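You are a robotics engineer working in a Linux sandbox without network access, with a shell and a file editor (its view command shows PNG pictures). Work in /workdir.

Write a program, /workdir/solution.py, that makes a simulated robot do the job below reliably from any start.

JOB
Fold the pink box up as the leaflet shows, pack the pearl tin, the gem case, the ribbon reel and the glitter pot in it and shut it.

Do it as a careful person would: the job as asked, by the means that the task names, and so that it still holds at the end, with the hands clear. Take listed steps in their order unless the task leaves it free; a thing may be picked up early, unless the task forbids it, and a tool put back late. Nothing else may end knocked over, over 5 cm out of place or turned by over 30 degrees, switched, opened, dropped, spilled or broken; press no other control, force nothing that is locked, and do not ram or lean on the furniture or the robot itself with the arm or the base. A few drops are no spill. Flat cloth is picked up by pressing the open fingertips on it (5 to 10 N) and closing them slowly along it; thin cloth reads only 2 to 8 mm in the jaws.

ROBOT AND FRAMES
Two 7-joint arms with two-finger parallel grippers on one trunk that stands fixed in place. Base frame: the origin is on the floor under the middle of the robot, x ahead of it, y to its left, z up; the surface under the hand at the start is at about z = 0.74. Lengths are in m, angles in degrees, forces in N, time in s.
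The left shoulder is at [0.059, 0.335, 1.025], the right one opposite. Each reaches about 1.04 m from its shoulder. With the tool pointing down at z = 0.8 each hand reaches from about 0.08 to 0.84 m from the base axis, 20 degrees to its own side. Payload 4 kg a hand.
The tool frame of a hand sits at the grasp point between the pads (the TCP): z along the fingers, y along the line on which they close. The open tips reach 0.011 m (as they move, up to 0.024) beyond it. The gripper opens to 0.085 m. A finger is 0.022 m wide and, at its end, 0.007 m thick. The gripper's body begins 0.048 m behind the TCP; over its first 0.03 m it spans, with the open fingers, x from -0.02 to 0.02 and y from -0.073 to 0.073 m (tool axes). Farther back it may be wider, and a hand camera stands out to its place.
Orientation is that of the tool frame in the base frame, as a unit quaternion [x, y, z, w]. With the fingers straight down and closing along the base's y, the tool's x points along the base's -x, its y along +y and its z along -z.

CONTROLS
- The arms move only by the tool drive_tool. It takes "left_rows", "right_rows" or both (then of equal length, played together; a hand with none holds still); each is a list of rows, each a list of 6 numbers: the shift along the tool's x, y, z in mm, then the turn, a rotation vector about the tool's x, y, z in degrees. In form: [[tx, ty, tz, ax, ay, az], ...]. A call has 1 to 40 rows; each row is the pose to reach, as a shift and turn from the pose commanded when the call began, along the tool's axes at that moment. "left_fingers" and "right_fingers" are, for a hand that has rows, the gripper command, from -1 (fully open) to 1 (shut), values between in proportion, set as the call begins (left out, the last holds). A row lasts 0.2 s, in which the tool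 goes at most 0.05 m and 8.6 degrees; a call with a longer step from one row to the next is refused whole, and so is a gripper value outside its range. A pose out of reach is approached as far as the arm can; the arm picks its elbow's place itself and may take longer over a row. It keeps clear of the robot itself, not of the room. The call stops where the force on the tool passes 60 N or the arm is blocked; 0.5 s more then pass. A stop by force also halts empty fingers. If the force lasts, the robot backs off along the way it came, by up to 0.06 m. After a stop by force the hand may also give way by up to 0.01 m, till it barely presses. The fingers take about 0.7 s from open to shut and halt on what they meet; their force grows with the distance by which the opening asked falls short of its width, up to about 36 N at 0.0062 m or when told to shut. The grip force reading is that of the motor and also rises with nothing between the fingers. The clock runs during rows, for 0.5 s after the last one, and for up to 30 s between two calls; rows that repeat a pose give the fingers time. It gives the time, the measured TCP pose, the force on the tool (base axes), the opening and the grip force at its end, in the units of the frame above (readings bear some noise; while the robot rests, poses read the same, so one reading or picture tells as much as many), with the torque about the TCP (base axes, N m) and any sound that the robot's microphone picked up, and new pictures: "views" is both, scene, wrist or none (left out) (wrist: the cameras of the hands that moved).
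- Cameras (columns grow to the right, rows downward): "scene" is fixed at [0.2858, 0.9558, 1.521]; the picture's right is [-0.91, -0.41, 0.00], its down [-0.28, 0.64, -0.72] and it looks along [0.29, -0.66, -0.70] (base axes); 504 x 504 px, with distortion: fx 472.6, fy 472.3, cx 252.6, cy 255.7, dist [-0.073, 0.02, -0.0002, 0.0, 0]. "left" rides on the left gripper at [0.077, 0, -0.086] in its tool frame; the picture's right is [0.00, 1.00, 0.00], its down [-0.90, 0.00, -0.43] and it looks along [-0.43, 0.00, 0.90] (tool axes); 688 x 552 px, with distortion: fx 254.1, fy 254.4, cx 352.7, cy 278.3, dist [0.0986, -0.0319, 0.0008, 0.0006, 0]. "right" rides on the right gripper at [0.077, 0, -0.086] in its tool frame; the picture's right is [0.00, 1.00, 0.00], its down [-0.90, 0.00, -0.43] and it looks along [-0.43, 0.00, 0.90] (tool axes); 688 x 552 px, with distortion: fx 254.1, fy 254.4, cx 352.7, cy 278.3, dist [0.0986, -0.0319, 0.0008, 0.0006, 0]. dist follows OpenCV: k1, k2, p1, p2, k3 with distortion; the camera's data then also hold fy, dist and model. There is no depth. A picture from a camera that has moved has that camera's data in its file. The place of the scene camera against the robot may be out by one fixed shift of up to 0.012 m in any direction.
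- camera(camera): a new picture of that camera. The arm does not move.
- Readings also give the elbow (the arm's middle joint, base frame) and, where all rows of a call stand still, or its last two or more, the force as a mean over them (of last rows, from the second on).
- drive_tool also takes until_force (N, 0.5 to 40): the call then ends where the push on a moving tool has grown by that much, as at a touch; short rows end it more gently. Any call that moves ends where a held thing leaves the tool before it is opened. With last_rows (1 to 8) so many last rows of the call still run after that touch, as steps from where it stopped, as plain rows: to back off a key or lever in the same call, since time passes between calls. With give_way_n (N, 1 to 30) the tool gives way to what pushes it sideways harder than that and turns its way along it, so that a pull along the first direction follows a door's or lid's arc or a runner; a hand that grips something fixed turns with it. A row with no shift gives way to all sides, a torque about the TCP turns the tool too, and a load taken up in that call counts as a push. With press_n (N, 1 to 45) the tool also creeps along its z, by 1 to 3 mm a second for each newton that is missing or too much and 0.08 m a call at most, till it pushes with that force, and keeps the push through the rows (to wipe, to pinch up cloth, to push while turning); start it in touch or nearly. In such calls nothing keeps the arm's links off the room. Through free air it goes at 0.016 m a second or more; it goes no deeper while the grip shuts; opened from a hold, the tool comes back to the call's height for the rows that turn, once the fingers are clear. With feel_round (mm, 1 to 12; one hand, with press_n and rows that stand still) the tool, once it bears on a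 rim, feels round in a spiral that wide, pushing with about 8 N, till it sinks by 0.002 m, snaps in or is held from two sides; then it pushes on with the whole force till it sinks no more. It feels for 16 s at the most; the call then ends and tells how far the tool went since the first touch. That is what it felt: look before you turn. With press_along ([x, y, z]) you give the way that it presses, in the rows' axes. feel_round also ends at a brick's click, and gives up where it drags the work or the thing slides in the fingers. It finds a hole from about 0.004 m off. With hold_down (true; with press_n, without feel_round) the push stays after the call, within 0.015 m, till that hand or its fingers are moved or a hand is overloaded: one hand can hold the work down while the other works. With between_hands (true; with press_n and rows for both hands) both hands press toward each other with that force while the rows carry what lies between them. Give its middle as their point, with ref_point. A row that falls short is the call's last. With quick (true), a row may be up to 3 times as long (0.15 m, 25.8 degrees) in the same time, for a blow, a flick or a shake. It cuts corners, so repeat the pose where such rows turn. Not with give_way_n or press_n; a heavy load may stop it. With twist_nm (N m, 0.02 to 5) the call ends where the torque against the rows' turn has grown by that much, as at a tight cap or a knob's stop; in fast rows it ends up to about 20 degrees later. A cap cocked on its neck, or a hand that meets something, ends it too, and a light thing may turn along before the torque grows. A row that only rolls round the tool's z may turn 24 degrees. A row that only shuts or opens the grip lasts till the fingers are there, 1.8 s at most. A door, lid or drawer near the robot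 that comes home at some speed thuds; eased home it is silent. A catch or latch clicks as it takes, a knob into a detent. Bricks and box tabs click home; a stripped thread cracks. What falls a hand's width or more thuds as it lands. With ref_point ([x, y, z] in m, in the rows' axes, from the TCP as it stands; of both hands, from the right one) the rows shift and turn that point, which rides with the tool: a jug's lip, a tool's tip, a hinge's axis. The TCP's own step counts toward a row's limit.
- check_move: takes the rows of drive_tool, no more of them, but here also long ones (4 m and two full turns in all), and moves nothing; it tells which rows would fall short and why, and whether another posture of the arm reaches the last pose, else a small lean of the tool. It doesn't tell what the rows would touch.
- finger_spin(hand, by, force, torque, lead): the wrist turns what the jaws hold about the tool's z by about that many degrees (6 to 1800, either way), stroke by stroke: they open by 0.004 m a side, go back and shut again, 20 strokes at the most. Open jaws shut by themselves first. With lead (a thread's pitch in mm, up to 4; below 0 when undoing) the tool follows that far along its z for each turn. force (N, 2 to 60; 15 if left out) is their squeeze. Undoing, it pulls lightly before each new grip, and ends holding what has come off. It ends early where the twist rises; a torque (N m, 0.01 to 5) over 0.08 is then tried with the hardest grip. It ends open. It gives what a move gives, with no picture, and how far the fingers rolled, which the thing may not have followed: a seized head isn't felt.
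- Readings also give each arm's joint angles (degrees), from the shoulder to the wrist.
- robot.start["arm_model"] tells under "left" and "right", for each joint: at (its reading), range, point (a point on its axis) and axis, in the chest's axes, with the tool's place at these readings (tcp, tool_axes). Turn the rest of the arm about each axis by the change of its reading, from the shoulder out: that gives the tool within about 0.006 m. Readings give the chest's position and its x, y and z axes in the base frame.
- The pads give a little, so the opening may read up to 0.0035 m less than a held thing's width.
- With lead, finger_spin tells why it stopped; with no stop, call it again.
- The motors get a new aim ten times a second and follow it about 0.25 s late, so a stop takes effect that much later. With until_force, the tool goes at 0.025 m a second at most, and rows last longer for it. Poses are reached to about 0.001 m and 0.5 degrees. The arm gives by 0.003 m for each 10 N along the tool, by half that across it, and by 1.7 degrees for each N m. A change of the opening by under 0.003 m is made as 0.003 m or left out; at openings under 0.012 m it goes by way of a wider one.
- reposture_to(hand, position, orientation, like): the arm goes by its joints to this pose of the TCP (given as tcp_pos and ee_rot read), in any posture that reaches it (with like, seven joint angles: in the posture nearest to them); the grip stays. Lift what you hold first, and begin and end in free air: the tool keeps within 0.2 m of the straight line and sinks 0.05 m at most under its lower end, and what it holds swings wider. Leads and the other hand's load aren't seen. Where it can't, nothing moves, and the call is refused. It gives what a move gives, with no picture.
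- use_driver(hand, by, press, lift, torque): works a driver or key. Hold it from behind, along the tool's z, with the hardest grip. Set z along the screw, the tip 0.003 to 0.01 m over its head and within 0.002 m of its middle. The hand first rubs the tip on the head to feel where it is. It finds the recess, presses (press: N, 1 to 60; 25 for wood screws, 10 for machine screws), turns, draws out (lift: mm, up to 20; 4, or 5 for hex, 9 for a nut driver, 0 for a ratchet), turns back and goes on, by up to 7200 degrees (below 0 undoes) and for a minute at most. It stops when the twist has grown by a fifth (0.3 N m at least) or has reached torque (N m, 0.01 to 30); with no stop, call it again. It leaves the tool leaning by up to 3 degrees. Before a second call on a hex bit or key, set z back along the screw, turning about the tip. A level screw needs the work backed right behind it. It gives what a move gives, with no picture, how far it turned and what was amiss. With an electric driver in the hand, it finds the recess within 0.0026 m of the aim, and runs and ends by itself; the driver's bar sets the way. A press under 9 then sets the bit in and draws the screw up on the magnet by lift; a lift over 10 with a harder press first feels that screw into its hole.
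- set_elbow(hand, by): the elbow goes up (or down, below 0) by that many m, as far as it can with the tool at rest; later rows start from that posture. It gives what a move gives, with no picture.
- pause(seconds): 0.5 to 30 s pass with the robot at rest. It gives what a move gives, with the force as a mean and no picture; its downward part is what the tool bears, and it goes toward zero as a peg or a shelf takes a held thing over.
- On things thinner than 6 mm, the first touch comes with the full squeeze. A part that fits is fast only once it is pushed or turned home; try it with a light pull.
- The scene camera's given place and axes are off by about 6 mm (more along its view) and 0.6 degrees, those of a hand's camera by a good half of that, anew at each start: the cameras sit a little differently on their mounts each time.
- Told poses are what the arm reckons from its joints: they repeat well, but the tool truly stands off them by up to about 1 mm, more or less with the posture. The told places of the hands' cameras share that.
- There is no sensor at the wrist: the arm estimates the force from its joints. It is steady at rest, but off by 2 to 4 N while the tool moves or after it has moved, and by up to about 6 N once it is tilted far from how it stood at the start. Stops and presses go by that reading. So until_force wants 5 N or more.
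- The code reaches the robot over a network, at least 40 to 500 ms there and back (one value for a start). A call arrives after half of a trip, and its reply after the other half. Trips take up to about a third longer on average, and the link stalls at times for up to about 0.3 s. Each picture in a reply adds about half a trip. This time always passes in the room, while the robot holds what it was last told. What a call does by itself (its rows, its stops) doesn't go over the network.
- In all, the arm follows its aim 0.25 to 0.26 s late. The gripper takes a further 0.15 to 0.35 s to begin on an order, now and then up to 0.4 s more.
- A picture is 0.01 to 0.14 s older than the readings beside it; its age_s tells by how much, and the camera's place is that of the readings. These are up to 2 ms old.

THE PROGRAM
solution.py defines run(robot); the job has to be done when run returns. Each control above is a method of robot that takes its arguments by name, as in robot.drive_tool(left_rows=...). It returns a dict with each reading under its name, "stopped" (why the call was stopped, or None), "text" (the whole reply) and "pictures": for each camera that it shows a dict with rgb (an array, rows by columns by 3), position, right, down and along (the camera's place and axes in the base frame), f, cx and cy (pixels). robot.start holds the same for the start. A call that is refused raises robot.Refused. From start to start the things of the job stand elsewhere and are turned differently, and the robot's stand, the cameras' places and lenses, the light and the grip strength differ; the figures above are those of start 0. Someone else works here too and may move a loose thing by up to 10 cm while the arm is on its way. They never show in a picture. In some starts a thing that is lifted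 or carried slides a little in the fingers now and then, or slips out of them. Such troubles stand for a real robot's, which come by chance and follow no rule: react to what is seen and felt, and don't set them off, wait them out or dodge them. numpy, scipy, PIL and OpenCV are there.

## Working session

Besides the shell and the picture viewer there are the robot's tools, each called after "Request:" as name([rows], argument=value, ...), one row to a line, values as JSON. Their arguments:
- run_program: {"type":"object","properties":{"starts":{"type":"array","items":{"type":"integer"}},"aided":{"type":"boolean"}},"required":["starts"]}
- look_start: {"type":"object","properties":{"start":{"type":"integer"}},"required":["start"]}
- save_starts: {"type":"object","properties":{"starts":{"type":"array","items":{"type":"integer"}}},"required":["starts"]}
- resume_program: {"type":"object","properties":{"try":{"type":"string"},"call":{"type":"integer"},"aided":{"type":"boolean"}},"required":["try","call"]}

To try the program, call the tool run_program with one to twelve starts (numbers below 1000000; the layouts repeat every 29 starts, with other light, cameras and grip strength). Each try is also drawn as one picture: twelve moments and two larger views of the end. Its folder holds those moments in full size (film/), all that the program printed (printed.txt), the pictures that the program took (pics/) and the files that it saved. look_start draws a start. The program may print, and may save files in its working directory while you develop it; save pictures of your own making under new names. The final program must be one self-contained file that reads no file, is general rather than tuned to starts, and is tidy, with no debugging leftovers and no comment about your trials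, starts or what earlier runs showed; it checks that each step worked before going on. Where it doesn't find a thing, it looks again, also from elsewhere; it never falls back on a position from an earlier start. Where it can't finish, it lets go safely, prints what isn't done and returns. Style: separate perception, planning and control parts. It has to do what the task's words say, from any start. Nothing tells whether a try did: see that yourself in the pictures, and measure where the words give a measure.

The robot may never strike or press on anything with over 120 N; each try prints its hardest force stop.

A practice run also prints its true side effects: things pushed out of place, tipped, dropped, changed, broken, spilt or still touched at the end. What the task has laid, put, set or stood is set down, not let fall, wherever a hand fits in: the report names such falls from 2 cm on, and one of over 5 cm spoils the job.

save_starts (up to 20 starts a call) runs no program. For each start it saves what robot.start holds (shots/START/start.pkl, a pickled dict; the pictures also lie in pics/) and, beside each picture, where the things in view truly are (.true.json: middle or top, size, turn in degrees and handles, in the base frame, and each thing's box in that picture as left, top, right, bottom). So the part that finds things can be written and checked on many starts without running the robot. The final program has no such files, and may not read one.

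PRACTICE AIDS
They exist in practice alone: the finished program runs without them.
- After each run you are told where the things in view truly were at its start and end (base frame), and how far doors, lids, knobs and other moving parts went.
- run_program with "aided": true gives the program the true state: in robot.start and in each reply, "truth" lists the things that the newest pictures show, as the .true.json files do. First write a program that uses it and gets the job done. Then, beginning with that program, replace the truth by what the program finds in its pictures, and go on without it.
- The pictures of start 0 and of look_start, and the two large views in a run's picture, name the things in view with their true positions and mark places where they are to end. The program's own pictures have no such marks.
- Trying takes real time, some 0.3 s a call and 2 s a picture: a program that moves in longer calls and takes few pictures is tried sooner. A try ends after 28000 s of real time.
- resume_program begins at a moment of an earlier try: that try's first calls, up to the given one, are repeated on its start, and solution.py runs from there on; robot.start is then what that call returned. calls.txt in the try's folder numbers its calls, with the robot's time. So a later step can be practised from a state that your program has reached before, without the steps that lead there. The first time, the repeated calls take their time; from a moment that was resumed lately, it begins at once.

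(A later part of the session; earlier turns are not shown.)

View /workdir/tmp/v.png

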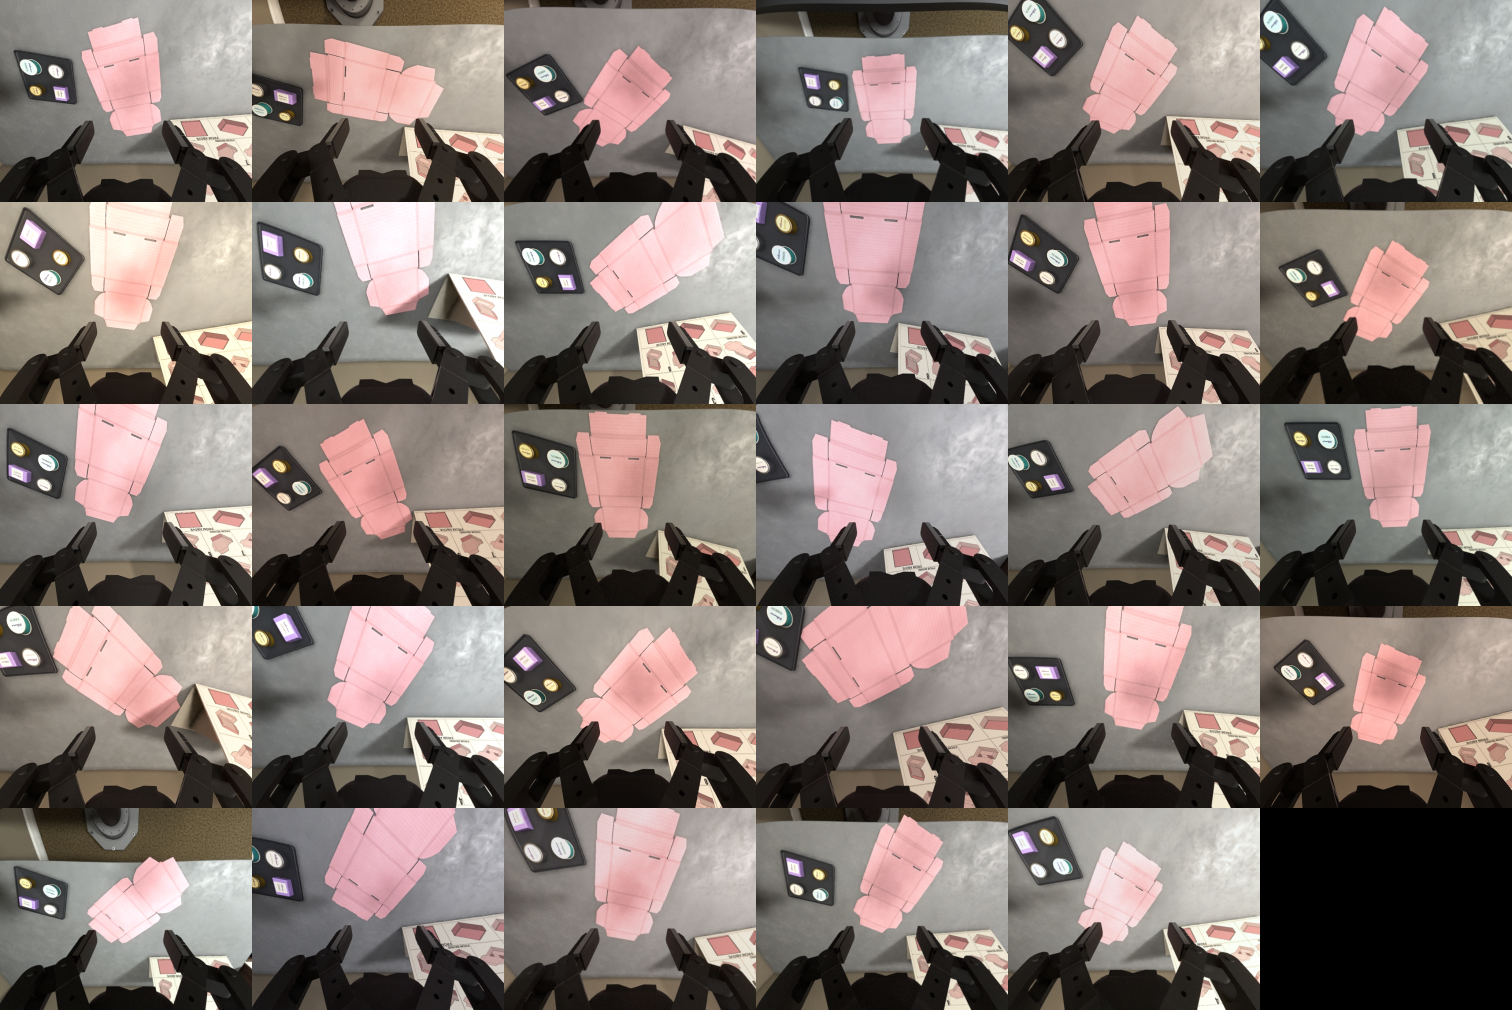

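```bash
cd /workdir; ls; wc -l *.py; cat lib.py cam.py
```

```text
__pycache__
arm.py
cam.py
lib.py
model.py
ops.py
ops2.py
ops3.py
ops4.py
pics
runs
shots
solution.py
start0
summ.py
t1.py
tmp
   27 arm.py
   30 cam.py
  102 lib.py
  107 model.py
  165 ops.py
  212 ops2.py
  275 ops3.py
  114 ops4.py
   40 solution.py
   10 summ.py
    8 t1.py
 1090 total
import numpy as np
from scipy.spatial.transform import Rotation as Rot, Slerp
np.set_printoptions(precision=4,suppress=True,linewidth=160)
def unit(v):
    v=np.asarray(v,float); return v/np.linalg.norm(v)
def frame(z,x):
    z=unit(z); x=np.asarray(x,float); x=unit(x-z*(x@z))
    return np.column_stack([x,np.cross(z,x),z])
def rot(axis,deg): return Rot.from_rotvec(unit(axis)*np.radians(deg)).as_matrix()
class Bot:
    def __init__(s,robot):
        s.r=robot; s.last=robot.start; s.cmd={}
        s.truth={}; s.verbose=False
        for h in('left','right'): s.sync(h)
        s.note(robot.start)
    def note(s,r):
        m=dict(s.last); m.update(r); s.last=m
        t=r.get('truth')
        if t:
            s.rawtruth=t
    def pose(s,h):
        return np.array(s.last[h+'_tcp_pos'],float),Rot.from_quat(s.last[h+'_ee_rot']).as_matrix()
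    def sync(s,h): s.cmd[h]=s.pose(h)
    def interp(s,a,b,n):
        rv=Rot.from_matrix(b[1]@a[1].T).as_rotvec()
        return [(a[0]+(b[0]-a[0])*t,Rot.from_rotvec(rv*t).as_matrix()@a[1]) for t in np.arange(1,n+1)/n]
    def nsteps(s,a,b,step,turn):
        ang=np.degrees(Rot.from_matrix(b[1]@a[1].T).magnitude())
        return max(1,int(np.ceil(max(np.linalg.norm(b[0]-a[0])/step,ang/turn)-1e-9)))
    def rows(s,h,poses):
        p0,R0=s.cmd[h]
        return [[float(v) for v in np.r_[R0.T@(p-p0)*1000,Rot.from_matrix(R0.T@R).as_rotvec(degrees=True)]] for p,R in poses]
    def go(s,left=None,right=None,step=.04,turn=8,lf=None,rf=None,views=None,show=False,**kw):
        paths={h:(v if isinstance(v,list) else [v]) for h,v in(('left',left),('right',right)) if v is not None}
        n=max(len(v) for v in paths.values())
        for v in paths.values(): v+= [v[-1]]*(n-len(v))
        out={h:[] for h in paths}; cur={h:s.cmd[h] for h in paths}
        for i in range(n):
            k=max(s.nsteps(cur[h],paths[h][i],step,turn) for h in paths)
            for h in paths:
                out[h]+=s.interp(cur[h],paths[h][i],k); cur[h]=paths[h][i]
        N=len(next(iter(out.values()))); i=0
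        while i<N:
            j=min(N,i+40)
            for h in out:
                for q in range(i,j):
                    if np.degrees(Rot.from_matrix(s.cmd[h][1].T@out[h][q][1]).magnitude())>170: j=q;break
            a=dict(kw)
            for h in out: a[h+'_rows']=s.rows(h,out[h][i:j])
            if i==0:
                if lf is not None: a['left_fingers']=lf
                if rf is not None: a['right_fingers']=rf
            if views and j==N: a['views']=views
            r=s.r.drive_tool(**a); s.note(r)
            for h in out: s.cmd[h]=out[h][j-1]
            if show: print(r['text'])
            if 'short' in r['text']:
                print('SHORT',[l for l in r['text'].split(chr(10)) if 'short' in l])
                for h in out: s.sync(h)
            if r['stopped'] or 'press_n' in kw:
                if r['stopped']: print('STOPPED',r['stopped'])
                for h in out: s.sync(h)
                if r['stopped'] and 'held thing' in r['stopped']:
                    import re
                    j=i+max(0,int(re.search(r'row (\d+)',r['stopped']).group(1))-2); lf=rf=None
                elif r['stopped']: break
            i=j
        for h in out:
            p,R=s.pose(h); e=p-s.cmd[h][0]
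            ae=np.degrees(Rot.from_matrix(R.T@s.cmd[h][1]).magnitude())
            if s.verbose or np.linalg.norm(e)>.02 or ae>3: print(f"t={s.last['time']:.1f} {h} p={p} err={np.round(e*1000,1)} aerr={ae:.1f} F={s.last[h+'_ft_force']} w={s.last[h+'_grip_width']} q={np.round(s.last[h+'_joint angles']).astype(int)}")
        return r
    def cam(s,c):
        r=s.r.camera(camera=c); s.note(r); return r['pictures'][c]
CAM_P=np.array([.077,0,-.086]); 
def cam_pose(pos,along,down):
    """tool pose such that the hand camera stands at pos and looks along"""
    C=frame(along,down)  # x=down, y=?, z=along
    T=frame([-.43,0,.903],[-.903,0,-.43])
    R=C@T.T
    return np.asarray(pos)-R@CAM_P,R
DOWN=frame([0,0,-1],[-1,0,0])
SHORT={'front wall':'FW','left side':'LS','right side':'RS','back wall':'BW','wall top':'WT','inner wall':'IW','left front ear':'LFE','right front ear':'RFE','left back ear':'LBE','right back ear':'RBE','lid':'LID','left lid wing':'LW','right lid wing':'RW','lid flap':'FL'}
def state(b,tag=''):
    T={t['name']:t for t in b.last.get('truth',[])}
    s=' '.join(f"{v}={T['pink box '+k]['now']:.0f}" for k,v in SHORT.items() if 'pink box '+k in T and abs(T['pink box '+k]['now'])>.5)
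    x=T.get('pink box')
    print('##',tag,s,(x['centre'][:2],x['yaw']+90,x['tilt']) if x else None,'F',*[np.round(b.last[h+'_ft_force']).astype(int) for h in ('left','right')])
    return T
class Box:
    def __init__(s,c,deg):
        s.o=np.array([c[0],c[1],.74]); s.R=rot([0,0,1],deg); s.deg=deg
    def P(s,x,y,z): return s.o+s.R@np.array([x,y,z])/1000
    def V(s,*v): return s.R@np.array(v,float)
    def tip(s,xyz,z,x,L=.024):
        R=s.R@frame(z,x); return s.P(*xyz)-R[:,2]*L,R
    def loc(s,p): return s.R.T@(np.asarray(p)-s.o)*1000
def truebox(b):
    x=[t for t in b.last['truth'] if t['name']=='pink box'][0]
    return Box(x['centre'],x['yaw']+90)
def sd(a): return np.sin(np.radians(a))
def cd(a): return np.cos(np.radians(a))
import numpy as np, cv2, json, pickle
from PIL import Image
def load(path):
    p=json.load(open(path.replace('.png','.json')))
    p={k:(np.array(v) if isinstance(v,list) else v) for k,v in p.items()}
    p['rgb']=np.array(Image.open(path).convert('RGB'))
    return p
def K(p): return np.array([[p['f'],0,p['cx']],[0,p.get('fy',p['f']),p['cy']],[0,0,1.]])
def Rm(p): return np.array([p['right'],p['down'],p['along']],float)
def proj(p,X):
    X=np.asarray(X,float); sh=X.shape[:-1]
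    c=(X.reshape(-1,3)-p['position'])@Rm(p).T
    x=c[:,0]/c[:,2]; y=c[:,1]/c[:,2]
    k1,k2,p1,p2,k3=p['dist']; r=x*x+y*y; g=1+k1*r+k2*r*r+k3*r**3
    xd=x*g+2*p1*x*y+p2*(r+2*x*x); yd=y*g+p1*(r+2*y*y)+2*p2*x*y
    u=np.stack([p['f']*xd+p['cx'],p['fy']*yd+p['cy']],-1)
    u[(c[:,2]<=0)|(r>3.2)]=-1000
    return u.reshape(sh+(2,))
def ray(p,uv):
    uv=np.asarray(uv,float).reshape(-1,1,2)
    n=cv2.undistortPoints(uv,K(p),np.asarray(p['dist'],float)).reshape(-1,2)
    return np.c_[n,np.ones(len(n))]@Rm(p)
def onz(p,uv,z):
    d=ray(p,uv); t=(z-p['position'][2])/d[:,2]
    return p['position']+d*t[:,None]
def plane(p,o,ex,ey,xr,yr,res):
    xs=np.arange(xr[0],xr[1],res); ys=np.arange(yr[0],yr[1],res)
    X=np.asarray(o)+xs[None,:,None]*np.asarray(ex)+ys[:,None,None]*np.asarray(ey)
    u=proj(p,X).astype(np.float32)
    return cv2.remap(p['rgb'],u[...,0],u[...,1],cv2.INTER_CUBIC)
```

```bash
cd /workdir; cat model.py arm.py; cat tmp/dev.py
```

```text
"""offline geometry: box panels and gripper, mm, box frame"""
import numpy as np, cv2
from scipy.spatial import cKDTree, ConvexHull
from lib import rot,frame,unit,sd,cd
def mir(p): return p+[(x,-y) for x,y in p[::-1]]
SIDE=[(-68.2,86.5),(68.2,86.5),(68.2,135),(-68.2,135)]
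FE=[(-68.2,89.3),(-68.2,133.3),(-106.5,133.3),(-126.5,123.5),(-126.5,89.3)]
BE=[(68.2,89.3),(122.3,89.3),(122.3,123.5),(104,133.3),(68.2,133.3)]
WING=[(126,82),(245.5,82),(231,122),(170,122),(150,112),(139,104),(132,97),(127.5,89)]
def fl(p): return [(x,-y) for x,y in p[::-1]]
# name: parent, hinge point, axis, outline
PAN={'base':(None,None,None,mir([(-71.5,86.5),(71.5,86.5)])),
 'LS':('base',(0,86.5),(1,0,0),SIDE),'RS':('base',(0,-86.5),(-1,0,0),fl(SIDE)),
 'LFE':('LS',(-68.2,0),(0,1,0),FE),'RFE':('RS',(-68.2,0),(0,1,0),fl(FE)),
 'LBE':('LS',(68.2,0),(0,-1,0),BE),'RBE':('RS',(68.2,0),(0,-1,0),fl(BE)),
 'FW':('base',(-71.5,0),(0,1,0),mir([(-119.6,87.3),(-71.5,87.3)])),
 'WT':('FW',(-119.6,0),(0,1,0),mir([(-126.2,84),(-119.6,84)])),
 'IW':('WT',(-126.2,0),(0,1,0),mir([(-171.5,29.5),(-174.3,31.5),(-174.3,63.5),(-171.5,65.5),(-171.5,81),(-126.2,84)])),
 'BW':('base',(71.5,0),(0,-1,0),mir([(71.5,87.3),(119.5,87.3)])),
 'LID':('BW',(119.5,0),(0,-1,0),mir([(119.5,83),(252.7,83)])),
 'LW':('LID',(0,82),(1,0,0),WING),'RW':('LID',(0,-82),(-1,0,0),fl(WING)),
 'FL':('LID',(252.7,0),(0,-1,0),mir([(252.7,77),(292,65)]))}
def frames(A):
    F={'base':(np.eye(3),np.array([0,0,1.5]))}
    for n,(par,h,ax,_) in PAN.items():
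        if par is None: continue
        Rp,tp=F[par]; R=rot(ax,A.get(n,0)); h=np.array([*h,0.])
        F[n]=(Rp@R,Rp@(h-R@h)+tp)
    return F
def polydist(P,poly):
    a=np.array(poly,float); b=np.roll(a,-1,0); d=b-a
    t=np.clip(((P[:,None]-a)*d).sum(2)/(d*d).sum(1),0,1)
    D=np.linalg.norm(P[:,None]-a-t[...,None]*d,axis=2).min(1)
    c=((a[:,1]>P[:,None,1])!=(b[:,1]>P[:,None,1]))&(P[:,None,0]<a[:,0]+(P[:,None,1]-a[:,1])*d[:,0]/np.where(d[:,1]==0,1,d[:,1]))
    return np.where(c.sum(1)%2==1,-D,D)
def pandist(pts,A,names=None):
    F=frames(A); out={}
    for n in names or PAN:
        R,t=F[n]; q=(pts-t)@R
        a=polydist(q[:,:2],PAN[n][3]); z=np.abs(q[:,2])-1.5
        out[n]=float((np.hypot(np.maximum(a,0),np.maximum(z,0))+np.minimum(np.maximum(a,z),0)).min())
    return out
def reach(w): return -32.9+np.sqrt(57.15**2-(w/2-5.7)**2)
def hullpts(V,s):
    V=np.array(V,float); out=[]
    for tri in ConvexHull(V).simplices:
        a,b,c=V[tri]; n=int(max(np.linalg.norm(a-b),np.linalg.norm(a-c),np.linalg.norm(b-c))/s)+1
        for i in range(n+1):
            for j in range(n+1-i): out.append(a+(b-a)*i/n+(c-a)*j/n)
    out=np.array(out); _,i=np.unique(np.round(out/s*1.5),axis=0,return_index=True)
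    return np.vstack([out[i],V])
def bx(x,y,z): return [(a,b,c) for a in x for b in y for c in z]
_c={}
def grip(w):
    w=round(w)
    if w in _c: return _c[w]
    r=reach(w); h=w/2-(1 if w==0 else 0); P=[]
    P.append(hullpts(bx((-11,11),(h,h+6.3),(r-37.5,r)),2))
    P.append(hullpts([(s*x,h+y,r-d) for s in(-1,1) for x,y,d in((7,6.3,6.5),(7,10.5,6.5),(7,13,12),(7,13,42),(7,6.3,42))],2))
    P.append(hullpts([(s*x,h+y,r-d) for s in(-1,1) for x,y,d in((13.5,14,41),(13.5,33,48),(13.5,33,56),(13.5,22,58),(13.5,1,50),(13.5,1,41))],2))
    t=w/85; a=np.array([h+27,r-53]); b=np.array([58+9*t,-68-24*t])
    P.append(hullpts([(x,p[0]+6*cd(k),p[1]+6*sd(k)) for x in(-17,17) for p in(a,b) for k in range(0,360,45)],4))
    P.append(hullpts([(x,p[0]+6*cd(k),p[1]+6*sd(k)) for x in(-19.5,19.5) for p in((h+7,r-46),(12.7,-80)) for k in range(0,360,45)],4))
    P=np.vstack(P); P=np.vstack([P,P*[1,-1,1]])
    O=[hullpts(bx((-20,20),(-20,20),(-48,-60))+bx((-20,20),(-43,43),(-75,-100)),6),
       hullpts([(38*cd(k),38*sd(k),z) for k in range(0,360,30) for z in(-90,-165)],8),
       hullpts([(46*cd(k),46*sd(k),z) for k in range(0,360,30) for z in(-165,-340)],12),
       hullpts(bx((-53,-28),(-19,19),(-105,-146)),6),
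       hullpts(bx((60,100),(-20,20),(-78,-118)),6),
       hullpts(bx((40,82),(-45,45),(-160,-205)),8)]
    _c[w]=np.vstack([P]+O); return _c[w]
def hand(tip,R,w=0): return (grip(w)-[0,0,reach(w)])@R.T+np.asarray(tip,float)
def gap(a,b): return cKDTree(a).query(b)[0].min()
def near(pts,A,lim=8):
    low=pts[pts[:,2]<260]
    d={k:round(v,1) for k,v in pandist(low,A).items() if v<lim}
    if pts[:,2].min()<lim: d['table']=round(pts[:,2].min(),1)
    return d
def draw(A,hands,size=420,sc=.85,c=(30,0,110)):
    F=frames(A); ims=[]
    for ex,ey in(((1,0,0),(0,0,-1)),((0,-1,0),(0,0,-1)),((1,0,0),(0,-1,0))):
        im=np.full((size,size,3),255,np.uint8); M=np.array([ex,ey],float)*sc
        f=lambda p:np.round((p-c)@M.T+size/2).astype(np.int32)
        for H,col in zip(hands,((0,0,255),(0,150,0))):
            u=f(H); u=u[((u>=0)&(u<size)).all(1)]; im[u[:,1],u[:,0]]=col
        for n in PAN:
            R,t=F[n]; cv2.polylines(im,[f(np.c_[PAN[n][3],np.zeros(len(PAN[n][3]))]@R.T+t)],True,(255,0,80),1)
        ims.append(im)
    return np.hstack(ims)
def tool(cam_az,lean=0,lean_az=0):
    """camera toward azimuth cam_az; body leaning by lean degrees toward lean_az"""
    return rot([-sd(lean_az),cd(lean_az),0],lean)@frame([0,0,-1],[cd(cam_az),sd(cam_az),0])
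def touch(A,name,uv,R,w=0,side=-1):
    """tip place so that the hand just touches the panel's outer face, tip centre over flat point uv"""
    Rp,tp=frames(A)[name]; n=Rp[:,2]*side
    tip=Rp@np.array([*uv,0])+tp
    q=(hand(tip,R,w)-tp)@Rp; ins=polydist(q[:,:2],PAN[name][3])<=0
    if not ins.any(): return tip
    return tip+n*(1.5-(q[ins,2]*side).min())

def slide(A,name,p,u,R,w=0,far=60):
    """least shift of the tip from p along u that keeps the hand on the outer side of the panel"""
    Rp,tp=frames(A)[name]; H=hand(p,R,w); H=H[np.linalg.norm(H-p,axis=1)<130]
    q=(H-tp)@Rp; v=np.asarray(u)@Rp
    d=(-1.5-q[:,2])/v[2]; hit=q[:,:2]+d[:,None]*v[:2]
    ok=(polydist(hit,PAN[name][3])<=0)&(d<far)
    return p+np.asarray(u)*d[ok].max()
import numpy as np
from lib import *
from model import tool,reach
SH={'left':np.array([.059,.335,1.025]),'right':np.array([.059,-.335,1.025])}
def chain(h,p,R,sw=0):
    S=SH[h]; Wr=p-R[:,2]*.3095; d=Wr-S; L=np.linalg.norm(d); u=d/L
    a,b=.4208,.3143
    if L>a+b: return None
    x=(a*a-b*b+L*L)/(2*L); up=unit(np.array([0,0,1.])-u*u[2]); up=rot(u,sw*(-1 if h=='left' else 1))@up
    E=S+u*x+up*np.sqrt(a*a-x*x)
    q4=np.degrees(np.arccos(unit(E-S)@unit(Wr-E))); q6=np.degrees(np.arccos(unit(Wr-E)@R[:,2]))
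    return np.array([S,E,Wr,p-R[:,2]*.14]),q4,q6
def segs(c): return np.vstack([np.linspace(c[i],c[i+1],25) for i in range(3)])
def armgap(pl,pr,sw=0):
    a=chain('left',*pl,sw); b=chain('right',*pr,sw)
    if a is None or b is None: return None
    D=np.linalg.norm(segs(a[0])[:,None]-segs(b[0]),axis=2)
    return dict(fore=round(D[:60,:60].min()*1000),all=round(D.min()*1000),ql=(round(a[1]),round(a[2])),qr=(round(b[1]),round(b[2])))
def TT(B,xyz,R,w=0):
    R=B.R@R; return B.P(*xyz)-R[:,2]*reach(w)/1000,R
if __name__=='__main__':
    B=Box((.46,.18),-5); H=TT(B,(35,0,5),tool(0,20,0),60)
    for x,y,z,l in((-45,0,60,0),(10,0,60,10),(-5,0,20,0),(-10,-40,60,0)):
        print(armgap(H,TT(B,(x,y,z),tool(180,l,180))))
    for hp,hl,ha in(((45,15),25,45),((45,15),25,60),((45,25),20,60),((45,0),25,90)):
        H=TT(B,(*hp,5),tool(0,hl,ha),0)
        print(hp,hl,ha,armgap(H,TT(B,(-20,-10,50),tool(180,0,180))),armgap(H,TT(B,(-20,-10,50),tool(180,10,270))))
import sys,json,pickle,glob,numpy as np,cv2
sys.path.insert(0,'/workdir')
from cam import load
CEN={'':(0,0),' left side':(0,110.75),' right side':(0,-110.75),' back wall':(95.5,0),' lid':(186.1,0),' lid flap':(272.35,0),' front wall':(-95.55,0),' wall top':(-122.9,0)}
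def truth(s):
    T={}
    for c in ('scene','left','right'):
        for t in json.load(open(f'/workdir/shots/{s%29}/pics/000_{c}.true.json'))['things']: T[t['name']]=t
    return T
def truepose(T):
    P=[v for k,v in CEN.items() if 'pink box'+k in T]; Q=[T['pink box'+k]['centre'][:2] for k in CEN if 'pink box'+k in T]
    p=np.array(P)@[1,1j]; q=np.array(Q)@[1,1j]*1000
    a=np.angle(np.sum((q-q.mean())*np.conj(p-p.mean()))); c=q.mean()-p.mean()*np.exp(1j*a)
    return np.array([c.real,c.imag,np.degrees(a)])
def shot(s): return pickle.load(open(f'/workdir/shots/{s}/start.pkl','rb'))
def grid(ims,n,path='/workdir/tmp/v.png',size=None):
    ims=[cv2.resize(i if i.ndim==3 else np.dstack([i]*3),size,interpolation=cv2.INTER_AREA) if size else i for i in ims]
    while len(ims)%n: ims.append(ims[0]*0)
    cv2.imwrite(path,np.vstack([np.hstack(ims[i:i+n]) for i in range(0,len(ims),n)])[...,::-1])
```

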